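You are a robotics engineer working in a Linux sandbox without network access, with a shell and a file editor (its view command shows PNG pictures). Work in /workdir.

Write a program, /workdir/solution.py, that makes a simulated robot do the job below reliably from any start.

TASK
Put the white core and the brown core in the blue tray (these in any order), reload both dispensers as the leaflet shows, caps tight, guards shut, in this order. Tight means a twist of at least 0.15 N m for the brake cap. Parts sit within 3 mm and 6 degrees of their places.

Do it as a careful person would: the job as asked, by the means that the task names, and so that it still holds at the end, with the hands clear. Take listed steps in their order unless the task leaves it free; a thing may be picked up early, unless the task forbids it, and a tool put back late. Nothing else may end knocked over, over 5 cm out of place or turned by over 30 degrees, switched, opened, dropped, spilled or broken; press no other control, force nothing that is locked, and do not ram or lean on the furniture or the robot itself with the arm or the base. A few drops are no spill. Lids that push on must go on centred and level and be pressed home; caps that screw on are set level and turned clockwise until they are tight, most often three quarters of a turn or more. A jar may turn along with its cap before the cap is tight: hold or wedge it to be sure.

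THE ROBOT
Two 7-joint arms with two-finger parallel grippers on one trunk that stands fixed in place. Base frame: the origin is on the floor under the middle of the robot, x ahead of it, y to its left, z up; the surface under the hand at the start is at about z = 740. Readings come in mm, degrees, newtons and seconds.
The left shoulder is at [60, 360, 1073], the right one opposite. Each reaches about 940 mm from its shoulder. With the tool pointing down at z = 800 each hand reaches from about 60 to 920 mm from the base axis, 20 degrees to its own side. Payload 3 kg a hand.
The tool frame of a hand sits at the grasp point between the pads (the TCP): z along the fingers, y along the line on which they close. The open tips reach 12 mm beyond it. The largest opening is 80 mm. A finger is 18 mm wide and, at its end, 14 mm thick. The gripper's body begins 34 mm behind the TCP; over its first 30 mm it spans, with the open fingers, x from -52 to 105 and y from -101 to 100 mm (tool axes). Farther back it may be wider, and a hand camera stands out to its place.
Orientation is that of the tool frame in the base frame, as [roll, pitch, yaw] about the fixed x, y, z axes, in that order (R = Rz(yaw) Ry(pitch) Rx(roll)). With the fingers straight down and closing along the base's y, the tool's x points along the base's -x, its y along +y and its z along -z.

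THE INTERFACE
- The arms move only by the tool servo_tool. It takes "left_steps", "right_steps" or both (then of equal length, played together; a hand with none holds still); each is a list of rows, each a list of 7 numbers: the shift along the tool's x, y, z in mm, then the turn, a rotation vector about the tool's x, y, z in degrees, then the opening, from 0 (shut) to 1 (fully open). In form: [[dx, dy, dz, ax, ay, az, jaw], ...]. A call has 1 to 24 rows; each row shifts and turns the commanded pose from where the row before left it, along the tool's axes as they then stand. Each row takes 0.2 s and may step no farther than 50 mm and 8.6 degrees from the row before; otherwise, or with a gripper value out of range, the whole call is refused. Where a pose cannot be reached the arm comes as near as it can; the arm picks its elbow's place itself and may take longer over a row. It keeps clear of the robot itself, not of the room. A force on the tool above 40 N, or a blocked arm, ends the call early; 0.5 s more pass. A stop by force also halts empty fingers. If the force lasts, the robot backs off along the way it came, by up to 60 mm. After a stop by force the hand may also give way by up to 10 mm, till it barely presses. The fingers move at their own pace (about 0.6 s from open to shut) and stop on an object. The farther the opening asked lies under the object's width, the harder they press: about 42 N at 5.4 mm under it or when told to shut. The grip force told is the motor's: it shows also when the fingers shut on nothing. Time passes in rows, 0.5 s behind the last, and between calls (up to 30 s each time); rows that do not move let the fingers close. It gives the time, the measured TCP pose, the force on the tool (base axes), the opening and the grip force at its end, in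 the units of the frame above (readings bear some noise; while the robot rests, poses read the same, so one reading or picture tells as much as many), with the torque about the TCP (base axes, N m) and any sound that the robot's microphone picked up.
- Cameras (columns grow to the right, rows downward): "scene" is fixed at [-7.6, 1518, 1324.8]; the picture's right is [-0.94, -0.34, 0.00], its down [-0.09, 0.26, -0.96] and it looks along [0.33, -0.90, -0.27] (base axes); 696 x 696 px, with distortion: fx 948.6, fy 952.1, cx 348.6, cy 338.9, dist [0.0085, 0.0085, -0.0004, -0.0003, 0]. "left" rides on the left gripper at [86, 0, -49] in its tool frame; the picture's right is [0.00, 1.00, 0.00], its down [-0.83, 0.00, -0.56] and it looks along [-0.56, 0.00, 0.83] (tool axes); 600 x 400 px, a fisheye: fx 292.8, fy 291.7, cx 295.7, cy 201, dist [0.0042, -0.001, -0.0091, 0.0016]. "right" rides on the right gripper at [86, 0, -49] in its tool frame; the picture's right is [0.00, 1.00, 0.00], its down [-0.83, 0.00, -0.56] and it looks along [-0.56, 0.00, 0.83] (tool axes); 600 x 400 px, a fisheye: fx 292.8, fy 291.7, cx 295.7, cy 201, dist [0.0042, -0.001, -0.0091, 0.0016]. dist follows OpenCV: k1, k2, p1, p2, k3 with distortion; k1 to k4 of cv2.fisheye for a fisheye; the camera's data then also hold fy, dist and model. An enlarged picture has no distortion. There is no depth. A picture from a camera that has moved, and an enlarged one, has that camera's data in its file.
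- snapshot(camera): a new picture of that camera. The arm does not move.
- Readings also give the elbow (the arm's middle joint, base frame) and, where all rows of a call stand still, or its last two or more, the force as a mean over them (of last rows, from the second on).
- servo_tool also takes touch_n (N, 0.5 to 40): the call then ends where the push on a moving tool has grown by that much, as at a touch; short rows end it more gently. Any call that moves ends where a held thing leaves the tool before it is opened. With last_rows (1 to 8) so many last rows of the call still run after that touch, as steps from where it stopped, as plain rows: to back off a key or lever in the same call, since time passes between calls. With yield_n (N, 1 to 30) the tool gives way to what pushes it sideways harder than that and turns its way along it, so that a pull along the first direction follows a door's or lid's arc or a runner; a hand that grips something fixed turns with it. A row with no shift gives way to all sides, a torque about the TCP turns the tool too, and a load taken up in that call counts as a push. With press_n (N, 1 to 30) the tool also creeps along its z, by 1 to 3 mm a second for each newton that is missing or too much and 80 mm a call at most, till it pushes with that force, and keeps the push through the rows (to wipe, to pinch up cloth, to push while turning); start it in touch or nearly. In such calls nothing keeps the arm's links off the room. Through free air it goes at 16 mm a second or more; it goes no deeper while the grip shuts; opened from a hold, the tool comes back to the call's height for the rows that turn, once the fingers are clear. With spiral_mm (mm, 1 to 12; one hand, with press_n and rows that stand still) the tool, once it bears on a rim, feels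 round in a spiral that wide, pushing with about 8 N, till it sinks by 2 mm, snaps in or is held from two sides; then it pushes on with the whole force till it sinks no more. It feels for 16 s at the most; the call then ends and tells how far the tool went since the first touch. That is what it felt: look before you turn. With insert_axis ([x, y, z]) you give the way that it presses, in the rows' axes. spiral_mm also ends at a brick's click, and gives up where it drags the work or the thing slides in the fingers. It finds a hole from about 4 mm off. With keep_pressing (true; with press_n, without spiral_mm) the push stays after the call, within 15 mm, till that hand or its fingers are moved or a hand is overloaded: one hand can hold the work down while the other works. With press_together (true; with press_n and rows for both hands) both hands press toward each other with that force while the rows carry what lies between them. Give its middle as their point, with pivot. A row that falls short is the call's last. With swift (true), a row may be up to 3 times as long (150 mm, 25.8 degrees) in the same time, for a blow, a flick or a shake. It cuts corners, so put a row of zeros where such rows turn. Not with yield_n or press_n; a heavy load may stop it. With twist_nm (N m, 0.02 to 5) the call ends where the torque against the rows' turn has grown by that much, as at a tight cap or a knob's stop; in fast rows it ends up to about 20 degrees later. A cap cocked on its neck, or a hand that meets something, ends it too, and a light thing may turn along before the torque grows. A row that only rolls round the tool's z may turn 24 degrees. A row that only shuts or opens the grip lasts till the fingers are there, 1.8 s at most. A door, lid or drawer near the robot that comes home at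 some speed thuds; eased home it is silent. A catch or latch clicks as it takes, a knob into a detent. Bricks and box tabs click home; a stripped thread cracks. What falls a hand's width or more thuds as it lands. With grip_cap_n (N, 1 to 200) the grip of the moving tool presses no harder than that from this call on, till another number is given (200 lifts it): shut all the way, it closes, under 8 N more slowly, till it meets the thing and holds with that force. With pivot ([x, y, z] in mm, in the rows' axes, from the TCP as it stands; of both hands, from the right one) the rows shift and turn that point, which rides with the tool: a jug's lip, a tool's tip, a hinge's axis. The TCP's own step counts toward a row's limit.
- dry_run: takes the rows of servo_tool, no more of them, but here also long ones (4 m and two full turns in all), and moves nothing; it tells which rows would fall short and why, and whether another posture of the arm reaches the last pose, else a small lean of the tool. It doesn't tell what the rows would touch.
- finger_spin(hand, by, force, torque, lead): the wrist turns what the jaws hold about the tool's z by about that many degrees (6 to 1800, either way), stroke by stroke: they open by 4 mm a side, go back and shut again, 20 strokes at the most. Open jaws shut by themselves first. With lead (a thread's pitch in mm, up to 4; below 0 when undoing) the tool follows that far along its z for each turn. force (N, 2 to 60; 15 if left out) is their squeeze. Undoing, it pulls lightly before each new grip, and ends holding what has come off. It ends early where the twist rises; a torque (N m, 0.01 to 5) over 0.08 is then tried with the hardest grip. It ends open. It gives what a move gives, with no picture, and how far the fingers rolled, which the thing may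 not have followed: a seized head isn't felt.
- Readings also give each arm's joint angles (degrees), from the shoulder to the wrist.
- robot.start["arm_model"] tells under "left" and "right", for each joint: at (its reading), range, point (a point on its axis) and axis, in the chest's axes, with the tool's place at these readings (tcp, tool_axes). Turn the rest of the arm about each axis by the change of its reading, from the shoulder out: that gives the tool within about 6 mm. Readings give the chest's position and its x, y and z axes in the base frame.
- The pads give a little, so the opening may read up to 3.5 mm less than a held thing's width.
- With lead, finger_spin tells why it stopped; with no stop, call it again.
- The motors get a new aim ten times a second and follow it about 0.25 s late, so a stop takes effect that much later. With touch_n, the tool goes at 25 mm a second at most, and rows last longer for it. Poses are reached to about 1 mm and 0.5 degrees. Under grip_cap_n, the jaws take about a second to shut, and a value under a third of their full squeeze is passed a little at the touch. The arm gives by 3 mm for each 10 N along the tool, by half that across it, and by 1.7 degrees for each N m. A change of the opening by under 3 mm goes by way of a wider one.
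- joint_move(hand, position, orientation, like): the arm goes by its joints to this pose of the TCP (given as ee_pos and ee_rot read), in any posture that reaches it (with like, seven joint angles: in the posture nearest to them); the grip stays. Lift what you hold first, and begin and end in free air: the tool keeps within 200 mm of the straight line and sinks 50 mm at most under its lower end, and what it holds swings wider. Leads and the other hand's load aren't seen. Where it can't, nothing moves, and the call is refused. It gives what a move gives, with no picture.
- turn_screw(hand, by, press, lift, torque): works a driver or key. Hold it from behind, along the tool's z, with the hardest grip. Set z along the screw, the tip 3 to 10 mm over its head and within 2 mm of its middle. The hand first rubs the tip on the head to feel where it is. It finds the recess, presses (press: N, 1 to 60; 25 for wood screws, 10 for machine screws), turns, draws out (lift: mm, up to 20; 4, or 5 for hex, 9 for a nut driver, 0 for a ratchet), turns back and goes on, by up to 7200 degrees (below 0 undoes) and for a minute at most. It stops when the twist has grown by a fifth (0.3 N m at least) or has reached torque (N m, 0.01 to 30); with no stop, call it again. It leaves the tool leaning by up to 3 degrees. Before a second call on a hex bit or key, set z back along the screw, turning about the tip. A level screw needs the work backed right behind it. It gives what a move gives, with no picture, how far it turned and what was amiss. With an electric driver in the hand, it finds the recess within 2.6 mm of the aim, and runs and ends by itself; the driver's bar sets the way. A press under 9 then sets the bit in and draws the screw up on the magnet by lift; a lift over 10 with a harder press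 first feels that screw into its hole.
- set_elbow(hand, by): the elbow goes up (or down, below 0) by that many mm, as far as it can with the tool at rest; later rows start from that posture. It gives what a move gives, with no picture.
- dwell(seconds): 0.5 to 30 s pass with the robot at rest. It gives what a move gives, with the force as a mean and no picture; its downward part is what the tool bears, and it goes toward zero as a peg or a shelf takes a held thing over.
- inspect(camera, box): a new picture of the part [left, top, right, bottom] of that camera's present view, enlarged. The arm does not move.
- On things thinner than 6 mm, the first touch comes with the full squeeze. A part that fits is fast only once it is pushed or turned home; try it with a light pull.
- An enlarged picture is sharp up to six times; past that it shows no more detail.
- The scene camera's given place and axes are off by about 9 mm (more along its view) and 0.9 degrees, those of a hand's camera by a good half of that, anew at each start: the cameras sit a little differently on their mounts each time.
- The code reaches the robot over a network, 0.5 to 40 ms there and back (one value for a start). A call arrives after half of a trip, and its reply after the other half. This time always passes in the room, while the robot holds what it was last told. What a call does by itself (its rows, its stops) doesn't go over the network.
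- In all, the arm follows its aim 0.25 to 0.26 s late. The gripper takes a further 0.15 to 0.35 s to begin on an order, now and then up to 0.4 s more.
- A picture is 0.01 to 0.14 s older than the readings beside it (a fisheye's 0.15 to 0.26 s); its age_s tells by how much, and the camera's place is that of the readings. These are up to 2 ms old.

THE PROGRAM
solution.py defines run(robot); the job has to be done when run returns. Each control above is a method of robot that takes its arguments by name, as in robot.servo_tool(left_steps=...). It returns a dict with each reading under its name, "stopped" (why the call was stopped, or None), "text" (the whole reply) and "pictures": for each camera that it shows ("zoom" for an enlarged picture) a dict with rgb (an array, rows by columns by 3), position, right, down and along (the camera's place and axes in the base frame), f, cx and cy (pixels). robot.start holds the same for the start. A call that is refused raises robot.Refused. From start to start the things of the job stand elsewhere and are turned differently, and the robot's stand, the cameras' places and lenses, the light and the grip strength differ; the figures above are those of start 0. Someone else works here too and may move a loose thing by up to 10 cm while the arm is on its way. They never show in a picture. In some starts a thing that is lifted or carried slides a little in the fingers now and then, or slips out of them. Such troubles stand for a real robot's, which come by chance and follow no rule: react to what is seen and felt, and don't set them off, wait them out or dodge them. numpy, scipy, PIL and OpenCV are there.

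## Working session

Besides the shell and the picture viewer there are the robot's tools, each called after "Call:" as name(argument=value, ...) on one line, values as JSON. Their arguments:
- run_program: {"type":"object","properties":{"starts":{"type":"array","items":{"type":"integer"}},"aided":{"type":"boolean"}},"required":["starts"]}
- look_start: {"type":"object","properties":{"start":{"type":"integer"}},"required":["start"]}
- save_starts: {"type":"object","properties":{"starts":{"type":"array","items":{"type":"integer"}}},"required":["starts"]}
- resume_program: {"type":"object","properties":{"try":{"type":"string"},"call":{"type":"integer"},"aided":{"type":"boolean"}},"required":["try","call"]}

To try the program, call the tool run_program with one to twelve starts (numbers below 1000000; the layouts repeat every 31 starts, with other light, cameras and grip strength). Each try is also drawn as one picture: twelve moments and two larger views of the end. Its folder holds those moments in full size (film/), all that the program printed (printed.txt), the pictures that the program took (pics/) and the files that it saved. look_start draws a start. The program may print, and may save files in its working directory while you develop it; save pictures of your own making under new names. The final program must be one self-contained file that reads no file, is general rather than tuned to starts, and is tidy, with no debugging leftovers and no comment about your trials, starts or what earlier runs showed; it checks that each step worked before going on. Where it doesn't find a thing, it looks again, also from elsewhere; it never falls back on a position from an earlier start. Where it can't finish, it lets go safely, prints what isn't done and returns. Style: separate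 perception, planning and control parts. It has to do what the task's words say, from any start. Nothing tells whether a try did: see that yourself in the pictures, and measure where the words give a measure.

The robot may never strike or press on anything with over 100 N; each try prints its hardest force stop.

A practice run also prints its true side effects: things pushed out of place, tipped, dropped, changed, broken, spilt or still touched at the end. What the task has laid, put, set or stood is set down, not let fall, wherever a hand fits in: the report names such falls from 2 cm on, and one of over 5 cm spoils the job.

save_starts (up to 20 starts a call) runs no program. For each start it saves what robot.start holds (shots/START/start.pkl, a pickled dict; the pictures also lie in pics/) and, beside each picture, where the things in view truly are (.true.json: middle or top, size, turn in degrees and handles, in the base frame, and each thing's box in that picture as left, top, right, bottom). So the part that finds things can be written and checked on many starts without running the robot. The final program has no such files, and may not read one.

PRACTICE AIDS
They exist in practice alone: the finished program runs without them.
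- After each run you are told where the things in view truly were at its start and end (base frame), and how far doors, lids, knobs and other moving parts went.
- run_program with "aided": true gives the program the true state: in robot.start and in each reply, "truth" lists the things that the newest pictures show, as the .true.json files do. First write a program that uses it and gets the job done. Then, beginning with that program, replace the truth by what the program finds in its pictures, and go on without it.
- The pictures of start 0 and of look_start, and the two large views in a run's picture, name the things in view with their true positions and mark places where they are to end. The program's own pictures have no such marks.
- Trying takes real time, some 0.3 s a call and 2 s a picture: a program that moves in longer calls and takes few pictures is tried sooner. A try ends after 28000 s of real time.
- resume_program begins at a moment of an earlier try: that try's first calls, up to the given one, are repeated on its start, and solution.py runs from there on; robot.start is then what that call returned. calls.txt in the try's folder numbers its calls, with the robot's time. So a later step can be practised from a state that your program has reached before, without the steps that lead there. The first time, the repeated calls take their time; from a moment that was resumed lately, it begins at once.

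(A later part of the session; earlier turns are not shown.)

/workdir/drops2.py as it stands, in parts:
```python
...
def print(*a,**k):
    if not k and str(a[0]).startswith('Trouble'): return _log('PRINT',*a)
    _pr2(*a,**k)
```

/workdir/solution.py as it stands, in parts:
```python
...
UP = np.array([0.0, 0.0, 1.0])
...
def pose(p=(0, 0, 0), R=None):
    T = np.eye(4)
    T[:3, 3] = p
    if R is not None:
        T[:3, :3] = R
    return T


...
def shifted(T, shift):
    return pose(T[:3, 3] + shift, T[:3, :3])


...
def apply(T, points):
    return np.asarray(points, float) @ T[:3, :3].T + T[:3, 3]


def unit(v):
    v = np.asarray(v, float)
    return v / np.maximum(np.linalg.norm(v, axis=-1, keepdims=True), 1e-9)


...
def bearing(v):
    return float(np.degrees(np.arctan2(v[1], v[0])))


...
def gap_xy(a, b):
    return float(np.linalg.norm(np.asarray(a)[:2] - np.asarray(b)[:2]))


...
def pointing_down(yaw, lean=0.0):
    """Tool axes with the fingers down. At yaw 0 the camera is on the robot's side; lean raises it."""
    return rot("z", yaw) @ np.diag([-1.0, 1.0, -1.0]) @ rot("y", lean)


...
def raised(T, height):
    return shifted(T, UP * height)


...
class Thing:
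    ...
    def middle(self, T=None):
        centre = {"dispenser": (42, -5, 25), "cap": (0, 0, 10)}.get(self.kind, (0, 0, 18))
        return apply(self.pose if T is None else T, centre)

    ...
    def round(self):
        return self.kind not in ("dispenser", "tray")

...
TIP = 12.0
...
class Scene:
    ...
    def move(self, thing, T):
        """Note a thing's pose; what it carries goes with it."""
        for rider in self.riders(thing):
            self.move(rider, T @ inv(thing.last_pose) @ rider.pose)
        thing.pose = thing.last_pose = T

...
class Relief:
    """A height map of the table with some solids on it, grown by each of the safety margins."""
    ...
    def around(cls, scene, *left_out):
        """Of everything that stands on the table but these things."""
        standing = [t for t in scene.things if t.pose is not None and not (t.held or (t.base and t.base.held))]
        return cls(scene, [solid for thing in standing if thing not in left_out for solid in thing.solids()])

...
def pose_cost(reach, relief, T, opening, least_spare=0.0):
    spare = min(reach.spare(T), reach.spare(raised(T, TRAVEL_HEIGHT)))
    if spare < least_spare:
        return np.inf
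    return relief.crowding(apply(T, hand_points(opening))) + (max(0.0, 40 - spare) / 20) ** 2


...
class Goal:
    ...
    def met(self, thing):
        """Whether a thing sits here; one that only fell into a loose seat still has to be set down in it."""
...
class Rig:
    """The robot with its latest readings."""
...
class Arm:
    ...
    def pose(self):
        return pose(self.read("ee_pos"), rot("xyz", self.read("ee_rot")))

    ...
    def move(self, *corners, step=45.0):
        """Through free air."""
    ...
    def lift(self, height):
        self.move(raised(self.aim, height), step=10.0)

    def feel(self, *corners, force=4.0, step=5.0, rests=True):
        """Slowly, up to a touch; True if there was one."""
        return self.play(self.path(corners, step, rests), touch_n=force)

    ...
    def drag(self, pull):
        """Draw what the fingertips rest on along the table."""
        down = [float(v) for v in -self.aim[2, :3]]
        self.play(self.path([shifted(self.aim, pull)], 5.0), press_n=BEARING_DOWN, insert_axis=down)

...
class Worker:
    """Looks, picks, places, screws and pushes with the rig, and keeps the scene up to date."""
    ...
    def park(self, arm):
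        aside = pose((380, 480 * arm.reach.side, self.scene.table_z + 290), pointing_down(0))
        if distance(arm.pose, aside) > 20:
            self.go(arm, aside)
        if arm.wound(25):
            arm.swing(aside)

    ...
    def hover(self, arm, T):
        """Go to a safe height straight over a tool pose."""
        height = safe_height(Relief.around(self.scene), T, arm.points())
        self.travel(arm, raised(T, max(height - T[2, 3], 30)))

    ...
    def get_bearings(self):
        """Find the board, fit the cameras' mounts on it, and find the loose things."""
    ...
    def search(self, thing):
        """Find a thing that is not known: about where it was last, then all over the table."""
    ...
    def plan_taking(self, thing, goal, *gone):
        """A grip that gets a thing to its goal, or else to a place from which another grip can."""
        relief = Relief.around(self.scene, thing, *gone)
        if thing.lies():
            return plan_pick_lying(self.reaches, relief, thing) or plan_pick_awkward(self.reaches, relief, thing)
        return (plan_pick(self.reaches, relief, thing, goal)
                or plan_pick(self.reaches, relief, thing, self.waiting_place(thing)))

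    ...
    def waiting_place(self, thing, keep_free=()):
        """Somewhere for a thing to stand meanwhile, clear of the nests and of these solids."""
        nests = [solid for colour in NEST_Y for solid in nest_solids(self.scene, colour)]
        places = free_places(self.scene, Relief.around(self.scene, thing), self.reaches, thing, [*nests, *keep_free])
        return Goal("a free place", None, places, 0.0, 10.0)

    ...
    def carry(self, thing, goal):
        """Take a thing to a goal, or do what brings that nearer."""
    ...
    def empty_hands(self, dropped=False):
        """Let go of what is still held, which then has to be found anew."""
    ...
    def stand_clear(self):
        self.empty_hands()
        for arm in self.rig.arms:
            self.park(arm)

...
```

Call:
run_program(starts=[141,127,131,132,133,134,135,136,137,138,139,140])

```text
start 141: the program ran to its end; ended at 1044 s after 507 calls; force stops 0; side effects: none; picture: runs/048_start141/film.png
truly, at the start (base frame, mm): white core middle [603.0, 339.0, 770.0], turned -139.0 degrees; scrap tray top [894.0, -356.0, 744.0], turned -58.0 degrees; brown core middle [702.0, -367.0, 770.0], turned -37.0 degrees; orange hand dispenser middle [587.0, 381.0, 770.0], turned 21.0 degrees; pressure roller middle [799.0, 154.0, 770.0], turned -63.0 degrees; yellow refill roll middle [595.0, -55.0, 757.0], turned 92.0 degrees; teal hand dispenser middle [666.0, -340.0, 770.0], turned 53.0 degrees; pressure roller middle [780.0, 15.0, 770.0], turned 89.0 degrees; red refill roll middle [584.0, 103.0, 757.0], turned -21.0 degrees; brake cap middle [745.0, 425.0, 751.0], turned 42.0 degrees; brake cap middle [890.0, 297.0, 751.0], turned 176.0 degrees; teal hand dispenser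 guard middle [675.0, -243.0, 770.0], turned to 70.0 degrees (shut 14.0, open 70.0); orange hand dispenser guard middle [645.0, 458.0, 770.0], turned to 70.0 degrees (shut 14.0, open 70.0)
truly, at the end (base frame, mm): white core middle [918.0, -396.0, 762.0], turned 37.0 degrees; scrap tray top [894.0, -356.0, 744.0], turned -58.0 degrees; brown core middle [867.0, -317.0, 762.0], turned 180.0 degrees; orange hand dispenser middle [789.0, 155.0, 782.0], turned -91.0 degrees; pressure roller middle [830.0, 158.0, 781.0], turned -133.0 degrees; yellow refill roll middle [744.0, 155.0, 781.0], turned -95.0 degrees; teal hand dispenser middle [788.0, -35.0, 782.0], turned -90.0 degrees; pressure roller middle [830.0, -32.0, 781.0], turned 70.0 degrees; red refill roll middle [743.0, -34.0, 781.0], turned -5.0 degrees; brake cap middle [744.0, 156.0, 810.0], turned 33.0 degrees; brake cap middle [743.0, -35.0, 810.0], turned 166.0 degrees
truly, parts that move: teal hand dispenser guard turns from 14 (shut) to 70 (open) degrees: 70 at the start, 4.8 to 70 on the way, 4.8 at the end; orange hand dispenser guard turns from 14 (shut) to 70 (open) degrees: 70 at the start, 5.6 to 72.3 on the way, 5.6 at the end; light switch rocker turns from -7 (shut) to 7 (open) degrees: 7 at the start, 7 to 7 on the way, 7 at the end
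Working on: the first core into the tray
Working on: the second core into the tray
Working on: the teal dispenser into its nest
Working on: the orange dispenser into its nest
Trouble: it slipped out of the fingers
Working on: a roller onto the teal dispenser
Working on: a roller onto the orange dispenser
Working on: the red roll onto the teal dispenser
Working on: the yellow roll onto the orange dispenser
Working on: a cap onto the teal dispenser
Working on: the cap of the teal dispenser tight
Working on: a cap onto the orange dispenser
Working on: the cap of the orange dispenser tight
Working on: the guard of the teal dispenser shut
Working on: the guard of the orange dispenser shut
All done.

start 127: the program ran to its end; ended at 926 s after 472 calls; force stops 0; side effects: none; picture: runs/048_start127/film.png
truly, at the start (base frame, mm): white core middle [597.0, 315.0, 770.0], turned 120.0 degrees; scrap tray top [862.0, -379.0, 744.0], turned -89.0 degrees; brown core middle [676.0, -357.0, 770.0], turned 88.0 degrees; orange hand dispenser middle [642.0, 323.0, 770.0], turned -80.0 degrees; pressure roller middle [576.0, -385.0, 758.0], turned 90.0 degrees; yellow refill roll middle [578.0, -43.0, 757.0], turned 39.0 degrees; teal hand dispenser middle [674.0, -402.0, 770.0], turned 178.0 degrees; pressure roller middle [798.0, -175.0, 770.0], turned -151.0 degrees; red refill roll middle [550.0, 154.0, 757.0], turned -148.0 degrees; brake cap middle [856.0, 406.0, 751.0], turned -140.0 degrees; brake cap middle [848.0, 269.0, 751.0], turned -22.0 degrees; orange hand dispenser guard middle [707.0, 252.0, 770.0], turned to 70.0 degrees (shut 14.0, open 70.0); teal hand dispenser guard middle [590.0, -450.0, 770.0], turned to 70.0 degrees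 (shut 14.0, open 70.0); blue tray middle [862.0, -379.0, 755.0], turned -89.0 degrees; leaflet middle [992.0, -37.0, 873.0], turned -89.0 degrees
truly, at the end (base frame, mm): white core middle [860.0, -428.0, 762.0], turned 65.0 degrees; scrap tray top [862.0, -379.0, 744.0], turned -89.0 degrees; brown core middle [860.0, -332.0, 762.0], turned -31.0 degrees; orange hand dispenser middle [787.0, 105.0, 782.0], turned -91.0 degrees; pressure roller middle [829.0, 109.0, 781.0], turned -150.0 degrees; yellow refill roll middle [743.0, 106.0, 781.0], turned -150.0 degrees; teal hand dispenser middle [788.0, -85.0, 782.0], turned -90.0 degrees; pressure roller middle [829.0, -81.0, 781.0], turned 160.0 degrees; red refill roll middle [743.0, -85.0, 781.0], turned 158.0 degrees; brake cap middle [742.0, 106.0, 810.0], turned -152.0 degrees; brake cap middle [743.0, -85.0, 810.0], turned -62.0 degrees
truly, parts that move: orange hand dispenser guard turns from 14 (shut) to 70 (open) degrees: 70 at the start, 9.6 to 70.7 on the way, 9.6 at the end; teal hand dispenser guard turns from 14 (shut) to 70 (open) degrees: 70 at the start, 5.8 to 71 on the way, 5.8 at the end; light switch rocker turns from -7 (shut) to 7 (open) degrees: 7 at the start, 7 to 7 on the way, 7 at the end
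Working on: the first core into the tray
Working on: the second core into the tray
Working on: the teal dispenser into its nest
Working on: the orange dispenser into its nest
Working on: a roller onto the teal dispenser
Working on: a roller onto the orange dispenser
Working on: the red roll onto the teal dispenser
Working on: the yellow roll onto the orange dispenser
Working on: a cap onto the teal dispenser
Working on: the cap of the teal dispenser tight
Working on: a cap onto the orange dispenser
Working on: the cap of the orange dispenser tight
Working on: the guard of the teal dispenser shut
Working on: the guard of the orange dispenser shut
All done.

start 131: the program ran to its end; ended at 981 s after 520 calls; force stops 0; side effects: none; picture: runs/048_start131/film.png
truly, at the start (base frame, mm): white core middle [600.0, 537.0, 770.0], turned 113.0 degrees; scrap tray top [842.0, -268.0, 744.0], turned -86.0 degrees; brown core middle [602.0, -262.0, 770.0], turned -87.0 degrees; orange hand dispenser middle [645.0, 539.0, 770.0], turned -87.0 degrees; pressure roller middle [782.0, 140.0, 770.0], turned -91.0 degrees; yellow refill roll middle [516.0, 27.0, 757.0], turned 92.0 degrees; teal hand dispenser middle [600.0, -217.0, 770.0], turned 3.0 degrees; pressure roller middle [606.0, 79.0, 758.0], turned -102.0 degrees; red refill roll middle [549.0, 195.0, 757.0], turned -104.0 degrees; brake cap middle [806.0, 417.0, 751.0], turned 22.0 degrees; brake cap middle [551.0, 356.0, 751.0], turned -27.0 degrees; teal hand dispenser guard middle [678.0, -161.0, 770.0], turned to 70.0 degrees (shut 14.0, open 70.0); orange hand dispenser guard middle [700.0, 459.0, 770.0], turned to 70.0 degrees (shut 14.0, open 70.0); blue tray middle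 [842.0, -268.0, 755.0], turned -86.0 degrees
truly, at the end (base frame, mm): white core middle [839.0, -221.0, 762.0], turned -101.0 degrees; scrap tray top [842.0, -268.0, 744.0], turned -86.0 degrees; brown core middle [845.0, -317.0, 762.0], turned -140.0 degrees; orange hand dispenser middle [739.0, 255.0, 782.0], turned -91.0 degrees; pressure roller middle [779.0, 68.0, 781.0], turned -163.0 degrees; yellow refill roll middle [694.0, 256.0, 781.0], turned -107.0 degrees; teal hand dispenser middle [737.0, 65.0, 782.0], turned -91.0 degrees; pressure roller middle [781.0, 259.0, 781.0], turned 174.0 degrees; red refill roll middle [693.0, 66.0, 781.0], turned 52.0 degrees; brake cap middle [694.0, 255.0, 810.0], turned 10.0 degrees; brake cap middle [692.0, 66.0, 810.0], turned -39.0 degrees; steel roller middle [560.0, -700.0, 763.0], turned 0.0 degrees; end stop middle [685.0, -560.0, 773.0], turned -90.0 degrees; steel roller middle [610.0, -700.0, 763.0], turned 0.0 degrees; steel roller middle [660.0, -700.0, 763.0], turned 0.0 degrees
truly, parts that move: teal hand dispenser guard turns from 14 (shut) to 70 (open) degrees: 70 at the start, 5.5 to 70.1 on the way, 5.5 at the end; orange hand dispenser guard turns from 14 (shut) to 70 (open) degrees: 70 at the start, 5.7 to 73 on the way, 5.7 at the end
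Working on: the first core into the tray
Working on: the second core into the tray
Working on: the teal dispenser into its nest
Working on: the orange dispenser into its nest
Trouble: it slipped out of the fingers
Working on: a roller onto the teal dispenser
Working on: a roller onto the orange dispenser
Working on: the red roll onto the teal dispenser
Working on: the yellow roll onto the orange dispenser
Working on: a cap onto the teal dispenser
Working on: the cap of the teal dispenser tight
Working on: a cap onto the orange dispenser
Working on: the cap of the orange dispenser tight
Working on: the guard of the teal dispenser shut
Working on: the guard of the orange dispenser shut
All done.

start 132: the program ran to its end; ended at 863 s after 446 calls; force stops 0; side effects: none; picture: runs/048_start132/film.png
truly, at the start (base frame, mm): white core middle [551.0, 376.0, 770.0], turned -158.0 degrees; scrap tray top [816.0, -362.0, 744.0], turned -102.0 degrees; brown core middle [573.0, -303.0, 770.0], turned -167.0 degrees; orange hand dispenser middle [550.0, 421.0, 770.0], turned 2.0 degrees; pressure roller middle [762.0, -132.0, 770.0], turned -137.0 degrees; yellow refill roll middle [532.0, -57.0, 757.0], turned 95.0 degrees; teal hand dispenser middle [617.0, -294.0, 770.0], turned -77.0 degrees; pressure roller middle [523.0, -173.0, 772.0], turned -72.0 degrees; red refill roll middle [516.0, 192.0, 757.0], turned -151.0 degrees; brake cap middle [890.0, 306.0, 751.0], turned -3.0 degrees; brake cap middle [737.0, 333.0, 751.0], turned 103.0 degrees; orange hand dispenser guard middle [630.0, 474.0, 770.0], turned to 70.0 degrees (shut 14.0, open 70.0); teal hand dispenser guard middle [685.0, -363.0, 770.0], turned to 70.0 degrees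 (shut 14.0, open 70.0)
truly, at the end (base frame, mm): white core middle [824.0, -317.0, 762.0], turned 47.0 degrees; scrap tray top [816.0, -362.0, 744.0], turned -102.0 degrees; brown core middle [804.0, -408.0, 762.0], turned 164.0 degrees; orange hand dispenser middle [738.0, 155.0, 782.0], turned -91.0 degrees; pressure roller middle [780.0, -32.0, 781.0], turned -19.0 degrees; yellow refill roll middle [693.0, 154.0, 781.0], turned -97.0 degrees; teal hand dispenser middle [738.0, -35.0, 782.0], turned -91.0 degrees; pressure roller middle [780.0, 158.0, 781.0], turned -35.0 degrees; red refill roll middle [693.0, -33.0, 781.0], turned -158.0 degrees; brake cap middle [693.0, 155.0, 810.0], turned -12.0 degrees; brake cap middle [693.0, -34.0, 810.0], turned 90.0 degrees; end stop middle [685.0, -660.0, 773.0], turned -90.0 degrees
truly, parts that move: orange hand dispenser guard turns from 14 (shut) to 70 (open) degrees: 70 at the start, 7.3 to 71.6 on the way, 7.3 at the end; teal hand dispenser guard turns from 14 (shut) to 70 (open) degrees: 70 at the start, 5.7 to 70.8 on the way, 5.7 at the end; door lever turns from 0 (shut) to 40 (open) degrees: -0 at the start, -0 to -0 on the way, -0 at the end
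Working on: the first core into the tray
Working on: the second core into the tray
Working on: the teal dispenser into its nest
Working on: the orange dispenser into its nest
Working on: a roller onto the teal dispenser
Working on: a roller onto the orange dispenser
Working on: the red roll onto the teal dispenser
Working on: the yellow roll onto the orange dispenser
Working on: a cap onto the teal dispenser
Working on: the cap of the teal dispenser tight
Working on: a cap onto the orange dispenser
Working on: the cap of the orange dispenser tight
Working on: the guard of the teal dispenser shut
Working on: the guard of the orange dispenser shut
All done.

start 133: the program ran to its end; ended at 864 s after 443 calls; force stops 0; side effects: none; picture: runs/048_start133/film.png
truly, at the start (base frame, mm): white core middle [542.0, 331.0, 770.0], turned 53.0 degrees; scrap tray top [815.0, -399.0, 744.0], turned -98.0 degrees; brown core middle [571.0, -383.0, 770.0], turned -153.0 degrees; orange hand dispenser middle [566.0, 293.0, 770.0], turned -147.0 degrees; pressure roller middle [717.0, 44.0, 770.0], turned 37.0 degrees; yellow refill roll middle [564.0, -124.0, 757.0], turned 54.0 degrees; teal hand dispenser middle [611.0, -363.0, 770.0], turned -63.0 degrees; pressure roller middle [773.0, -36.0, 770.0], turned 20.0 degrees; red refill roll middle [524.0, 73.0, 757.0], turned 118.0 degrees; brake cap middle [897.0, 326.0, 751.0], turned 134.0 degrees; brake cap middle [748.0, 303.0, 751.0], turned 90.0 degrees; orange hand dispenser guard middle [526.0, 206.0, 770.0], turned to 70.0 degrees (shut 14.0, open 70.0); teal hand dispenser guard middle [694.0, -412.0, 770.0], turned to 70.0 degrees (shut 14.0, open 70.0); blue tray middle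 [815.0, -399.0, 755.0], turned -98.0 degrees
truly, at the end (base frame, mm): white core middle [821.0, -349.0, 762.0], turned 75.0 degrees; scrap tray top [815.0, -399.0, 744.0], turned -98.0 degrees; brown core middle [807.0, -446.0, 762.0], turned 170.0 degrees; orange hand dispenser middle [737.0, 105.0, 782.0], turned -91.0 degrees; pressure roller middle [780.0, -81.0, 781.0], turned 32.0 degrees; yellow refill roll middle [693.0, 105.0, 781.0], turned -122.0 degrees; teal hand dispenser middle [738.0, -85.0, 782.0], turned -90.0 degrees; pressure roller middle [779.0, 108.0, 781.0], turned 161.0 degrees; red refill roll middle [693.0, -86.0, 781.0], turned 119.0 degrees; brake cap middle [692.0, 105.0, 810.0], turned 125.0 degrees; brake cap middle [693.0, -85.0, 810.0], turned -126.0 degrees
truly, parts that move: orange hand dispenser guard turns from 14 (shut) to 70 (open) degrees: 70 at the start, 7 to 70 on the way, 7 at the end; teal hand dispenser guard turns from 14 (shut) to 70 (open) degrees: 70 at the start, 7.3 to 70.7 on the way, 7.3 at the end; light switch rocker turns from -7 (shut) to 7 (open) degrees: 7 at the start, 7 to 7 on the way, 7 at the end
Working on: the first core into the tray
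Working on: the second core into the tray
Working on: the teal dispenser into its nest
Working on: the orange dispenser into its nest
Working on: a roller onto the teal dispenser
Working on: a roller onto the orange dispenser
Working on: the red roll onto the teal dispenser
Working on: the yellow roll onto the orange dispenser
Working on: a cap onto the teal dispenser
Working on: the cap of the teal dispenser tight
Working on: a cap onto the orange dispenser
Working on: the cap of the orange dispenser tight
Working on: the guard of the teal dispenser shut
Working on: the guard of the orange dispenser shut
All done.

start 134: the program ran to its end; ended at 908 s after 463 calls; force stops 0; side effects: none; picture: runs/048_start134/film.png
truly, at the start (base frame, mm): white core middle [554.0, 476.0, 770.0], turned 169.0 degrees; scrap tray top [822.0, -324.0, 744.0], turned -90.0 degrees; brown core middle [651.0, -234.0, 770.0], turned 109.0 degrees; orange hand dispenser middle [577.0, 515.0, 770.0], turned -31.0 degrees; pressure roller middle [607.0, -150.0, 748.0], turned -157.0 degrees; yellow refill roll middle [538.0, 14.0, 757.0], turned 89.0 degrees; teal hand dispenser middle [666.0, -277.0, 770.0], turned -161.0 degrees; pressure roller middle [732.0, -11.0, 770.0], turned -127.0 degrees; red refill roll middle [551.0, 316.0, 757.0], turned 94.0 degrees; brake cap middle [730.0, 434.0, 751.0], turned -3.0 degrees; brake cap middle [889.0, 391.0, 751.0], turned 79.0 degrees; teal hand dispenser guard middle [605.0, -352.0, 770.0], turned to 70.0 degrees (shut 14.0, open 70.0); orange hand dispenser guard middle [674.0, 516.0, 770.0], turned to 70.0 degrees (shut 14.0, open 70.0)
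truly, at the end (base frame, mm): white core middle [821.0, -372.0, 762.0], turned -17.0 degrees; scrap tray top [822.0, -324.0, 744.0], turned -90.0 degrees; brown core middle [823.0, -276.0, 762.0], turned -21.0 degrees; orange hand dispenser middle [738.0, 205.0, 782.0], turned -91.0 degrees; pressure roller middle [779.0, 208.0, 781.0], turned -83.0 degrees; yellow refill roll middle [693.0, 205.0, 781.0], turned 82.0 degrees; teal hand dispenser middle [738.0, 15.0, 782.0], turned -91.0 degrees; pressure roller middle [779.0, 19.0, 781.0], turned 167.0 degrees; red refill roll middle [692.0, 15.0, 781.0], turned -125.0 degrees; brake cap middle [693.0, 16.0, 810.0], turned -14.0 degrees; brake cap middle [693.0, 205.0, 810.0], turned 70.0 degrees; end stop middle [685.0, -610.0, 773.0], turned -90.0 degrees; steel roller middle [560.0, -750.0, 763.0], turned 0.0 degrees; steel roller middle [610.0, -750.0, 763.0], turned 0.0 degrees
truly, parts that move: teal hand dispenser guard turns from 14 (shut) to 70 (open) degrees: 70 at the start, 5.4 to 73.3 on the way, 5.4 at the end; orange hand dispenser guard turns from 14 (shut) to 70 (open) degrees: 70 at the start, 6 to 70.1 on the way, 6 at the end; light switch rocker turns from -7 (shut) to 7 (open) degrees: 7 at the start, 7 to 7 on the way, 7 at the end
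Working on: the first core into the tray
Working on: the second core into the tray
Working on: the teal dispenser into its nest
Trouble: it slipped out of the fingers
Working on: the orange dispenser into its nest
Working on: a roller onto the teal dispenser
Working on: a roller onto the orange dispenser
Working on: the red roll onto the teal dispenser
Working on: the yellow roll onto the orange dispenser
Working on: a cap onto the teal dispenser
Working on: the cap of the teal dispenser tight
Working on: a cap onto the orange dispenser
Working on: the cap of the orange dispenser tight
Working on: the guard of the teal dispenser shut
Working on: the guard of the orange dispenser shut
All done.

start 135: the program ran to its end; ended at 939 s after 477 calls; force stops 0; side effects: none; picture: runs/048_start135/film.png
truly, at the start (base frame, mm): white core middle [599.0, 381.0, 770.0], turned 21.0 degrees; scrap tray top [783.0, -399.0, 744.0], turned -93.0 degrees; brown core middle [543.0, -368.0, 770.0], turned 167.0 degrees; orange hand dispenser middle [600.0, 336.0, 770.0], turned -179.0 degrees; pressure roller middle [755.0, -9.0, 770.0], turned -86.0 degrees; yellow refill roll middle [460.0, -89.0, 757.0], turned 160.0 degrees; teal hand dispenser middle [587.0, -378.0, 770.0], turned -103.0 degrees; pressure roller middle [721.0, -43.0, 770.0], turned 95.0 degrees; red refill roll middle [502.0, 85.0, 757.0], turned -153.0 degrees; brake cap middle [806.0, 277.0, 751.0], turned 139.0 degrees; brake cap middle [483.0, 375.0, 751.0], turned -87.0 degrees; orange hand dispenser guard middle [519.0, 283.0, 770.0], turned to 70.0 degrees (shut 14.0, open 70.0); teal hand dispenser guard middle [618.0, -470.0, 770.0], turned to 70.0 degrees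 (shut 14.0, open 70.0); blue tray middle [783.0, -399.0, 755.0], turned -93.0 degrees; leaflet middle [897.0, -18.0, 873.0], turned -90.0 degrees
truly, at the end (base frame, mm): white core middle [786.0, -352.0, 762.0], turned 41.0 degrees; scrap tray top [783.0, -399.0, 744.0], turned -93.0 degrees; brown core middle [781.0, -447.0, 762.0], turned 152.0 degrees; orange hand dispenser middle [688.0, 104.0, 782.0], turned -90.0 degrees; pressure roller middle [730.0, 108.0, 781.0], turned -127.0 degrees; yellow refill roll middle [643.0, 104.0, 781.0], turned -23.0 degrees; teal hand dispenser middle [688.0, -85.0, 782.0], turned -91.0 degrees; pressure roller middle [730.0, -82.0, 781.0], turned -167.0 degrees; red refill roll middle [643.0, -84.0, 781.0], turned 20.0 degrees; brake cap middle [643.0, -84.0, 810.0], turned 128.0 degrees; brake cap middle [643.0, 104.0, 810.0], turned -97.0 degrees; end stop middle [635.0, -710.0, 773.0], turned -90.0 degrees
truly, parts that move: orange hand dispenser guard turns from 14 (shut) to 70 (open) degrees: 70 at the start, 5.9 to 79.5 on the way, 5.9 at the end; teal hand dispenser guard turns from 14 (shut) to 70 (open) degrees: 70 at the start, 6.3 to 70.6 on the way, 6.3 at the end
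Working on: the first core into the tray
Working on: the second core into the tray
Working on: the teal dispenser into its nest
Trouble: it slipped out of the fingers
Working on: the orange dispenser into its nest
Working on: a roller onto the teal dispenser
Working on: a roller onto the orange dispenser
Working on: the red roll onto the teal dispenser
Working on: the yellow roll onto the orange dispenser
Working on: a cap onto the teal dispenser
Working on: the cap of the teal dispenser tight
Working on: a cap onto the orange dispenser
Working on: the cap of the orange dispenser tight
Working on: the guard of the teal dispenser shut
Working on: the guard of the orange dispenser shut
All done.

start 136: the program ran to its end; ended at 906 s after 470 calls; force stops 0; side effects: none; picture: runs/048_start136/film.png
truly, at the start (base frame, mm): white core middle [538.0, 416.0, 770.0], turned 120.0 degrees; scrap tray top [812.0, -282.0, 744.0], turned -78.0 degrees; brown core middle [578.0, -253.0, 770.0], turned 154.0 degrees; orange hand dispenser middle [583.0, 424.0, 770.0], turned -80.0 degrees; pressure roller middle [734.0, 53.0, 770.0], turned -33.0 degrees; yellow refill roll middle [568.0, 31.0, 757.0], turned -94.0 degrees; teal hand dispenser middle [618.0, -273.0, 770.0], turned -116.0 degrees; pressure roller middle [787.0, -47.0, 770.0], turned -102.0 degrees; red refill roll middle [541.0, 240.0, 757.0], turned 60.0 degrees; brake cap middle [893.0, 494.0, 751.0], turned 166.0 degrees; brake cap middle [779.0, 409.0, 751.0], turned 92.0 degrees; orange hand dispenser guard middle [647.0, 352.0, 770.0], turned to 70.0 degrees (shut 14.0, open 70.0); teal hand dispenser guard middle [628.0, -369.0, 770.0], turned to 70.0 degrees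 (shut 14.0, open 70.0)
truly, at the end (base frame, mm): white core middle [821.0, -329.0, 762.0], turned -144.0 degrees; scrap tray top [812.0, -282.0, 744.0], turned -78.0 degrees; brown core middle [801.0, -235.0, 762.0], turned -21.0 degrees; orange hand dispenser middle [738.0, 205.0, 782.0], turned -91.0 degrees; pressure roller middle [780.0, 208.0, 781.0], turned -89.0 degrees; yellow refill roll middle [693.0, 205.0, 781.0], turned 74.0 degrees; teal hand dispenser middle [738.0, 15.0, 782.0], turned -91.0 degrees; pressure roller middle [780.0, 19.0, 781.0], turned -170.0 degrees; red refill roll middle [693.0, 17.0, 781.0], turned -126.0 degrees; brake cap middle [693.0, 205.0, 810.0], turned 161.0 degrees; brake cap middle [693.0, 16.0, 810.0], turned 82.0 degrees; steel roller middle [560.0, -750.0, 763.0], turned 0.0 degrees; end stop middle [685.0, -610.0, 773.0], turned -90.0 degrees; steel roller middle [610.0, -750.0, 763.0], turned 0.0 degrees
truly, parts that move: orange hand dispenser guard turns from 14 (shut) to 70 (open) degrees: 70 at the start, 7.4 to 70.1 on the way, 7.4 at the end; teal hand dispenser guard turns from 14 (shut) to 70 (open) degrees: 70 at the start, 4.7 to 70.5 on the way, 4.8 at the end; light switch rocker turns from -7 (shut) to 7 (open) degrees: 7 at the start, 7 to 7 on the way, 7 at the end; door lever turns from 0 (shut) to 40 (open) degrees: -0 at the start, -0 to -0 on the way, -0 at the end
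Working on: the first core into the tray
Working on: the second core into the tray
Working on: the teal dispenser into its nest
Working on: the orange dispenser into its nest
Working on: a roller onto the teal dispenser
Working on: a roller onto the orange dispenser
Working on: the red roll onto the teal dispenser
Working on: the yellow roll onto the orange dispenser
Working on: a cap onto the teal dispenser
Working on: the cap of the teal dispenser tight
Working on: a cap onto the orange dispenser
Working on: the cap of the orange dispenser tight
Working on: the guard of the teal dispenser shut
Working on: the guard of the orange dispenser shut
All done.

start 137: the program ran to its end; ended at 876 s after 457 calls; force stops 0; side effects: none; picture: runs/048_start137/film.png
truly, at the start (base frame, mm): white core middle [443.0, 300.0, 770.0], turned 168.0 degrees; scrap tray top [699.0, -398.0, 744.0], turned -121.0 degrees; brown core middle [380.0, -361.0, 770.0], turned -168.0 degrees; orange hand dispenser middle [466.0, 338.0, 770.0], turned -32.0 degrees; pressure roller middle [312.0, 63.0, 758.0], turned 10.0 degrees; yellow refill roll middle [390.0, -96.0, 757.0], turned -94.0 degrees; teal hand dispenser middle [424.0, -352.0, 770.0], turned -78.0 degrees; pressure roller middle [474.0, -210.0, 758.0], turned -30.0 degrees; red refill roll middle [426.0, 95.0, 757.0], turned -105.0 degrees; brake cap middle [672.0, 399.0, 751.0], turned 62.0 degrees; brake cap middle [660.0, 259.0, 751.0], turned -21.0 degrees; orange hand dispenser guard middle [563.0, 339.0, 770.0], turned to 70.0 degrees (shut 14.0, open 70.0); teal hand dispenser guard middle [491.0, -422.0, 770.0], turned to 70.0 degrees (shut 14.0, open 70.0); blue tray middle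 [699.0, -398.0, 755.0], turned -121.0 degrees; leaflet middle [794.0, -30.0, 873.0], turned -90.0 degrees
truly, at the end (base frame, mm): white core middle [677.0, -440.0, 762.0], turned -139.0 degrees; scrap tray top [699.0, -398.0, 744.0], turned -121.0 degrees; brown core middle [724.0, -357.0, 762.0], turned -56.0 degrees; orange hand dispenser middle [588.0, 105.0, 782.0], turned -91.0 degrees; pressure roller middle [630.0, 109.0, 781.0], turned -51.0 degrees; yellow refill roll middle [543.0, 105.0, 781.0], turned -70.0 degrees; teal hand dispenser middle [588.0, -85.0, 782.0], turned -89.0 degrees; pressure roller middle [630.0, -81.0, 781.0], turned 94.0 degrees; red refill roll middle [544.0, -86.0, 781.0], turned 75.0 degrees; brake cap middle [543.0, 105.0, 810.0], turned 51.0 degrees; brake cap middle [543.0, -86.0, 810.0], turned 149.0 degrees; end stop middle [535.0, -710.0, 773.0], turned -90.0 degrees; blue tray middle [699.0, -398.0, 755.0], turned -121.0 degrees
truly, parts that move: orange hand dispenser guard turns from 14 (shut) to 70 (open) degrees: 70 at the start, 7.8 to 71.1 on the way, 7.8 at the end; teal hand dispenser guard turns from 14 (shut) to 70 (open) degrees: 70 at the start, 6.3 to 71 on the way, 6.3 at the end; light switch rocker turns from -7 (shut) to 7 (open) degrees: 7 at the start, 7 to 7 on the way, 7 at the end
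Working on: the first core into the tray
Working on: the second core into the tray
Working on: the teal dispenser into its nest
Working on: the orange dispenser into its nest
Working on: a roller onto the teal dispenser
Working on: a roller onto the orange dispenser
Working on: the red roll onto the teal dispenser
Working on: the yellow roll onto the orange dispenser
Working on: a cap onto the teal dispenser
Working on: the cap of the teal dispenser tight
Working on: a cap onto the orange dispenser
Working on: the cap of the orange dispenser tight
Working on: the guard of the teal dispenser shut
Working on: the guard of the orange dispenser shut
All done.

start 138: the program ran to its end; ended at 1023 s after 503 calls; force stops 0; side effects: none; picture: runs/048_start138/film.png
truly, at the start (base frame, mm): white core middle [453.0, 280.0, 770.0], turned -173.0 degrees; scrap tray top [797.0, -420.0, 744.0], turned -96.0 degrees; brown core middle [531.0, -328.0, 770.0], turned -169.0 degrees; orange hand dispenser middle [463.0, 324.0, 770.0], turned -13.0 degrees; pressure roller middle [566.0, 4.0, 758.0], turned -120.0 degrees; yellow refill roll middle [490.0, -89.0, 757.0], turned -87.0 degrees; teal hand dispenser middle [575.0, -319.0, 770.0], turned -79.0 degrees; pressure roller middle [701.0, -106.0, 770.0], turned 114.0 degrees; red refill roll middle [490.0, 127.0, 757.0], turned 172.0 degrees; brake cap middle [870.0, 346.0, 751.0], turned 155.0 degrees; brake cap middle [731.0, 306.0, 751.0], turned 114.0 degrees; orange hand dispenser guard middle [554.0, 356.0, 770.0], turned to 70.0 degrees (shut 14.0, open 70.0); teal hand dispenser guard middle [641.0, -390.0, 770.0], turned to 70.0 degrees (shut 14.0, open 70.0)
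truly, at the end (base frame, mm): white core middle [803.0, -374.0, 762.0], turned 62.0 degrees; scrap tray top [797.0, -420.0, 744.0], turned -96.0 degrees; brown core middle [790.0, -467.0, 762.0], turned 144.0 degrees; orange hand dispenser middle [687.0, 104.0, 782.0], turned -90.0 degrees; pressure roller middle [729.0, 108.0, 781.0], turned 8.0 degrees; yellow refill roll middle [643.0, 105.0, 781.0], turned 88.0 degrees; teal hand dispenser middle [688.0, -84.0, 782.0], turned -90.0 degrees; pressure roller middle [729.0, -79.0, 781.0], turned -158.0 degrees; red refill roll middle [643.0, -84.0, 781.0], turned 126.0 degrees; brake cap middle [642.0, 105.0, 810.0], turned 145.0 degrees; brake cap middle [643.0, -84.0, 810.0], turned 104.0 degrees; end stop middle [635.0, -710.0, 773.0], turned -90.0 degrees
truly, parts that move: orange hand dispenser guard turns from 14 (shut) to 70 (open) degrees: 70 at the start, 6.4 to 72.9 on the way, 6.4 at the end; teal hand dispenser guard turns from 14 (shut) to 70 (open) degrees: 70 at the start, 5.6 to 70.5 on the way, 5.6 at the end; light switch rocker turns from -7 (shut) to 7 (open) degrees: 7 at the start, 7 to 7 on the way, 7 at the end; door lever turns from 0 (shut) to 40 (open) degrees: -0 at the start, -0 to -0 on the way, -0 at the end
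Working on: the first core into the tray
Working on: the second core into the tray
Working on: the teal dispenser into its nest
Working on: the orange dispenser into its nest
Working on: a roller onto the teal dispenser
Working on: a roller onto the orange dispenser
Trouble: it slipped out of the fingers
Working on: the red roll onto the teal dispenser
Working on: the yellow roll onto the orange dispenser
Working on: a cap onto the teal dispenser
Working on: the cap of the teal dispenser tight
Working on: a cap onto the orange dispenser
Working on: the cap of the orange dispenser tight
Working on: the guard of the teal dispenser shut
Working on: the guard of the orange dispenser shut
All done.

start 139: the program ran to its end; ended at 909 s after 468 calls; force stops 0; side effects: none; picture: runs/048_start139/film.png
truly, at the start (base frame, mm): white core middle [624.0, 324.0, 770.0], turned -152.0 degrees; scrap tray top [823.0, -398.0, 744.0], turned -80.0 degrees; brown core middle [576.0, -358.0, 770.0], turned -170.0 degrees; orange hand dispenser middle [618.0, 368.0, 770.0], turned 8.0 degrees; pressure roller middle [749.0, 47.0, 770.0], turned 116.0 degrees; yellow refill roll middle [533.0, -96.0, 757.0], turned 43.0 degrees; teal hand dispenser middle [620.0, -350.0, 770.0], turned -80.0 degrees; pressure roller middle [762.0, -124.0, 770.0], turned -130.0 degrees; red refill roll middle [545.0, 114.0, 757.0], turned 81.0 degrees; brake cap middle [861.0, 417.0, 751.0], turned -38.0 degrees; brake cap middle [825.0, 262.0, 751.0], turned -170.0 degrees; orange hand dispenser guard middle [692.0, 430.0, 770.0], turned to 70.0 degrees (shut 14.0, open 70.0); teal hand dispenser guard middle [685.0, -422.0, 770.0], turned to 70.0 degrees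 (shut 14.0, open 70.0)
truly, at the end (base frame, mm): white core middle [815.0, -351.0, 762.0], turned 65.0 degrees; scrap tray top [823.0, -398.0, 744.0], turned -80.0 degrees; brown core middle [831.0, -445.0, 762.0], turned -153.0 degrees; orange hand dispenser middle [738.0, 105.0, 782.0], turned -91.0 degrees; pressure roller middle [780.0, -80.0, 781.0], turned -120.0 degrees; yellow refill roll middle [693.0, 107.0, 781.0], turned -134.0 degrees; teal hand dispenser middle [738.0, -84.0, 782.0], turned -91.0 degrees; pressure roller middle [780.0, 109.0, 781.0], turned 178.0 degrees; red refill roll middle [694.0, -84.0, 781.0], turned 82.0 degrees; brake cap middle [693.0, 106.0, 810.0], turned -49.0 degrees; brake cap middle [693.0, -84.0, 810.0], turned 180.0 degrees
truly, parts that move: orange hand dispenser guard turns from 14 (shut) to 70 (open) degrees: 70 at the start, 7.7 to 72.9 on the way, 7.7 at the end; teal hand dispenser guard turns from 14 (shut) to 70 (open) degrees: 70 at the start, 5.1 to 70.9 on the way, 5.1 at the end; light switch rocker turns from -7 (shut) to 7 (open) degrees: 7 at the start, 7 to 7 on the way, 7 at the end
Working on: the first core into the tray
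Working on: the second core into the tray
Working on: the teal dispenser into its nest
Working on: the orange dispenser into its nest
Working on: a roller onto the teal dispenser
Working on: a roller onto the orange dispenser
Working on: the red roll onto the teal dispenser
Working on: the yellow roll onto the orange dispenser
Working on: a cap onto the teal dispenser
Working on: the cap of the teal dispenser tight
Working on: a cap onto the orange dispenser
Working on: the cap of the orange dispenser tight
Working on: the guard of the teal dispenser shut
Working on: the guard of the orange dispenser shut
All done.

start 140: the program ran to its end; ended at 899 s after 475 calls; force stops 0; side effects: none; picture: runs/048_start140/film.png
truly, at the start (base frame, mm): white core middle [458.0, 355.0, 770.0], turned -144.0 degrees; scrap tray top [824.0, -354.0, 744.0], turned -95.0 degrees; brown core middle [548.0, -291.0, 770.0], turned 132.0 degrees; orange hand dispenser middle [446.0, 399.0, 770.0], turned 16.0 degrees; pressure roller middle [634.0, 18.0, 770.0], turned -173.0 degrees; yellow refill roll middle [468.0, 16.0, 757.0], turned -134.0 degrees; teal hand dispenser middle [578.0, -325.0, 770.0], turned -138.0 degrees; pressure roller middle [693.0, -84.0, 770.0], turned 25.0 degrees; red refill roll middle [496.0, 185.0, 757.0], turned -8.0 degrees; brake cap middle [749.0, 456.0, 751.0], turned 16.0 degrees; brake cap middle [803.0, 304.0, 751.0], turned 83.0 degrees; teal hand dispenser guard middle [551.0, -417.0, 770.0], turned to 70.0 degrees (shut 14.0, open 70.0); orange hand dispenser guard middle [511.0, 470.0, 770.0], turned to 70.0 degrees (shut 14.0, open 70.0); blue tray middle [824.0, -354.0, 755.0], turned -95.0 degrees
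truly, at the end (base frame, mm): white core middle [818.0, -401.0, 762.0], turned 138.0 degrees; scrap tray top [824.0, -354.0, 744.0], turned -95.0 degrees; brown core middle [828.0, -305.0, 762.0], turned -21.0 degrees; orange hand dispenser middle [688.0, 155.0, 782.0], turned -91.0 degrees; pressure roller middle [730.0, 159.0, 781.0], turned -84.0 degrees; yellow refill roll middle [643.0, 155.0, 781.0], turned 45.0 degrees; teal hand dispenser middle [688.0, -36.0, 782.0], turned -90.0 degrees; pressure roller middle [730.0, -32.0, 781.0], turned 129.0 degrees; red refill roll middle [643.0, -36.0, 781.0], turned 145.0 degrees; brake cap middle [643.0, 156.0, 810.0], turned 5.0 degrees; brake cap middle [643.0, -35.0, 810.0], turned 76.0 degrees; end stop middle [635.0, -660.0, 773.0], turned -90.0 degrees; steel roller middle [510.0, -800.0, 763.0], turned 0.0 degrees
truly, parts that move: teal hand dispenser guard turns from 14 (shut) to 70 (open) degrees: 70 at the start, 6.6 to 70 on the way, 6.6 at the end; orange hand dispenser guard turns from 14 (shut) to 70 (open) degrees: 70 at the start, 7.3 to 74 on the way, 7.3 at the end
Working on: the first core into the tray
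Working on: the second core into the tray
Working on: the teal dispenser into its nest
Working on: the orange dispenser into its nest
Working on: a roller onto the teal dispenser
Working on: a roller onto the orange dispenser
Working on: the red roll onto the teal dispenser
Working on: the yellow roll onto the orange dispenser
Working on: a cap onto the teal dispenser
Working on: the cap of the teal dispenser tight
Working on: a cap onto the orange dispenser
Working on: the cap of the orange dispenser tight
Working on: the guard of the teal dispenser shut
Working on: the guard of the orange dispenser shut
All done.
```

View /workdir/runs/048_start140/film.png

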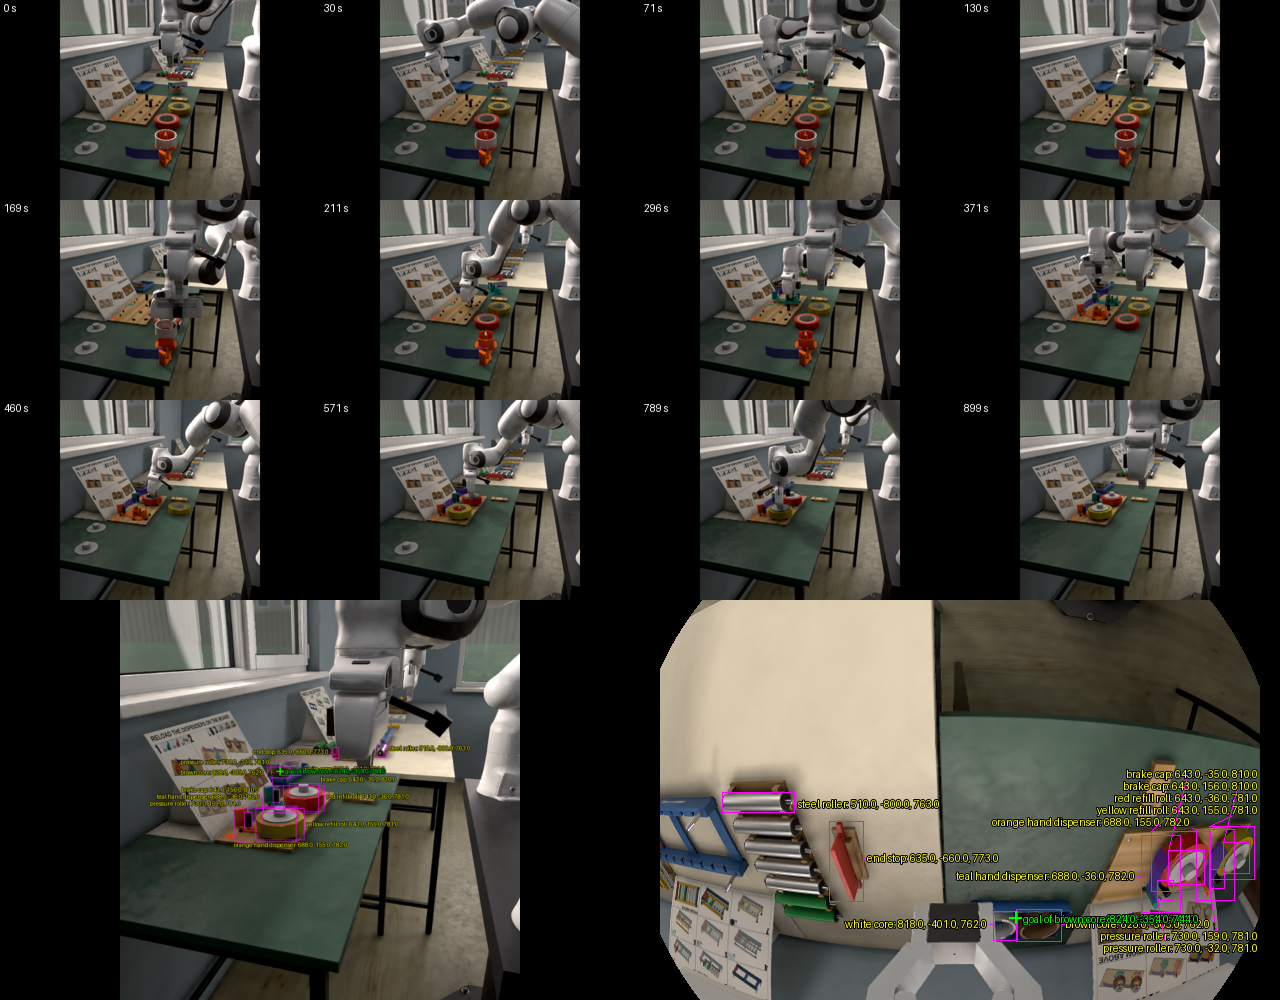

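```bash
cd /workdir; cp solution.py solution_048.py; cp -r src src_048; cat o1.txt | tail -n +8 | cut -c1-170; cat > ex6.py <<'E'


def run(robot):
    w=Worker(Rig(robot)); w.get_bearings(); sc=w.scene; arm=w.rig.arms[0]
    cap=max(sc.caps,key=lambda c:gap_xy(c.middle(),arm.reach.shoulder))
    away=unit((cap.middle()-arm.reach.shoulder)*[1,1,0]); length=905-gap_xy(cap.middle(),arm.reach.shoulder)
    R=pointing_down(bearing(-away),45); T=pose(apply(cap.pose,3*UP)-34*away-R@(-9,0,TIP),R)
    print('cap',cap.middle().round(),'push',round(length),'cost',pose_cost(arm.reach,Relief.around(sc,cap),T,0.0,-8))
    arm.opening=0; w.hover(arm,T); arm.feel(raised(T,-5)); arm.drag(length*away); arm.lift(60)
    sc.move(cap,shifted(cap.pose,length*away)); cap.pose=None; w.park(arm); w.search(cap); print('cap now',cap.middle().round())
    goal=w.waiting_place(cap)
    for k in range(4):
        try:
            w.empty_hands(); w.search(cap); print('plan',bool(w.plan_taking(cap,goal))); w.carry(cap,goal)
        except Trouble as t: print('Trouble',t)
        print('cap',None if cap.pose is None else cap.middle().round(),goal.met(cap))
        if goal.met(cap): break
    w.stand_clear()
E
cat src/*.py ex6.py > solution.py
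```

```text
045_start112 18 [False, True] [('orange', 588.6, 11.5, [0.95, 0.96, 0.7, 0.84]), ('orange', 0.9, 12.0, [0.97, 0.96, 0.73, 0.62])] 50
045_start113 18 [True, True] [('teal', 0.5, 12.0, [0.97, 0.97, 0.98, 0.9]), ('orange', 0.7, 12.0, [1.0, 0.99, 0.96, 0.94])] 20
045_start114 16 [True, True] [('teal', 1.2, 12.0, [0.98, 0.99, 0.99, 0.71]), ('orange', 0.8, 12.0, [0.95, 0.94, 0.93, 0.54])] 17
045_start115 18 [True, True] [('teal', 0.2, 12.0, [0.97, 0.97, 0.98, 0.76]), ('orange', 0.3, 12.0, [0.95, 0.97, 0.88, 0.74])] 19
045_start116 18 [True, True] [('teal', 0.2, 12.0, [0.91, 0.92, 0.92, 0.86]), ('orange', 0.1, 12.0, [0.97, 0.97, 0.96, 0.57])] 28
045_start117 18 [True, True] [('teal', 0.9, 12.0, [0.89, 0.91, 0.9, 0.83]), ('orange', 0.4, 12.0, [1.0, 0.99, 1.0, 0.99])] 19
045_start118 18 [True, True] [('teal', 0.4, 12.0, [0.9, 0.9, 0.91, 0.97]), ('orange', 0.5, 12.0, [1.0, 1.0, 0.89, 0.99])] 62
045_start119 18 [True, True] [('teal', 0.3, 12.0, [0.97, 0.98, 0.97, 0.97]), ('orange', 0.5, 12.0, [0.92, 0.94, 0.91, 0.84])] 117
045_start120 18 [True, True] [('teal', 0.1, 12.0, [0.91, 0.92, 0.94, 0.98]), ('orange', 0.4, 12.7, [0.98, 0.89, 0.85, 0.54])] 31
045_start121 18 [True, True] [('teal', 1.0, 12.0, [0.95, 0.97, 0.98, 0.81]), ('orange', 0.6, 12.0, [0.98, 0.99, 0.93, 0.57])] 17
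045_start122 18 [True, True] [('teal', 0.3, 12.0, [0.82, 0.85, 0.84, 0.78]), ('orange', 0.5, 12.0, [0.92, 0.84, 0.9, 0.77])] 22
045_start123 18 [True, True] [('teal', 0.2, 12.0, [0.95, 0.95, 0.96, 0.94]), ('orange', 0.3, 12.0, [0.96, 0.95, 0.94, 0.83])] 28
044_start100 18 [True, True] [('teal', 0.7, 12.0, [0.94, 0.92, 0.97, 0.74]), ('orange', 0.7, 12.0, [0.93, 0.92, 0.93, 0.57])] 26
044_start101 18 [True, True] [('orange', 0.2, 12.0, [0.95, 0.94, 0.96, 0.84]), ('teal', 4.7, 7.4, [0.87, 0.91, 0.85, 0.95])] 38
044_start102 18 [True, True] [('teal', 0.5, 12.0, [0.92, 0.94, 0.96, 0.88]), ('orange', 0.4, 12.0, [1.0, 0.99, 1.0, 0.94])] 38
044_start103 18 [True, True] [('teal', 0.5, 12.0, [0.95, 0.94, 0.94, 0.69]), ('orange', 0.7, 12.0, [0.9, 0.86, 0.85, 0.7])] 33
044_start104 18 [True, True] [('teal', 0.5, 12.0, [0.92, 0.93, 0.96, 0.85]), ('orange', 0.3, 12.0, [1.0, 1.0, 0.95, 0.71])] 30
044_start105 18 [True, True] [('teal', 0.3, 12.0, [0.9, 0.92, 0.91, 0.83]), ('orange', 0.4, 12.0, [1.0, 0.99, 0.97, 0.5])] 29
044_start106 18 [False, True] [('orange', 0.6, 12.0, [0.91, 0.95, 0.96, 0.88]), ('orange', 663.1, 12.2, [0.97, 0.97, 0.77, 0.75])] 39
044_start107 18 [True, True] [('teal', 0.6, 12.0, [0.98, 0.99, 0.98, 0.83]), ('orange', 0.3, 12.0, [1.0, 1.0, 0.97, 0.87])] 27
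044_start108 18 [True, True] [('teal', 0.3, 12.0, [0.97, 0.98, 0.98, 0.97]), ('orange', 0.2, 12.0, [0.9, 0.93, 0.88, 0.46])] 25
044_start109 18 [True, True] [('teal', 0.7, 12.0, [0.94, 0.95, 0.94, 0.84]), ('orange', 0.3, 12.0, [1.0, 0.99, 0.99, 0.99])] 24
044_start110 16 [True, True] [('teal', 0.6, 12.0, [0.78, 0.86, 0.87, 0.8]), ('orange', 0.1, 12.0, [1.0, 0.97, 0.98, 0.55])] 25
044_start111 18 [True, True] [('teal', 0.3, 12.0, [0.9, 0.9, 0.94, 0.8]), ('orange', 1.1, 12.3, [1.0, 0.86, 0.91, 0.82])] 35
```

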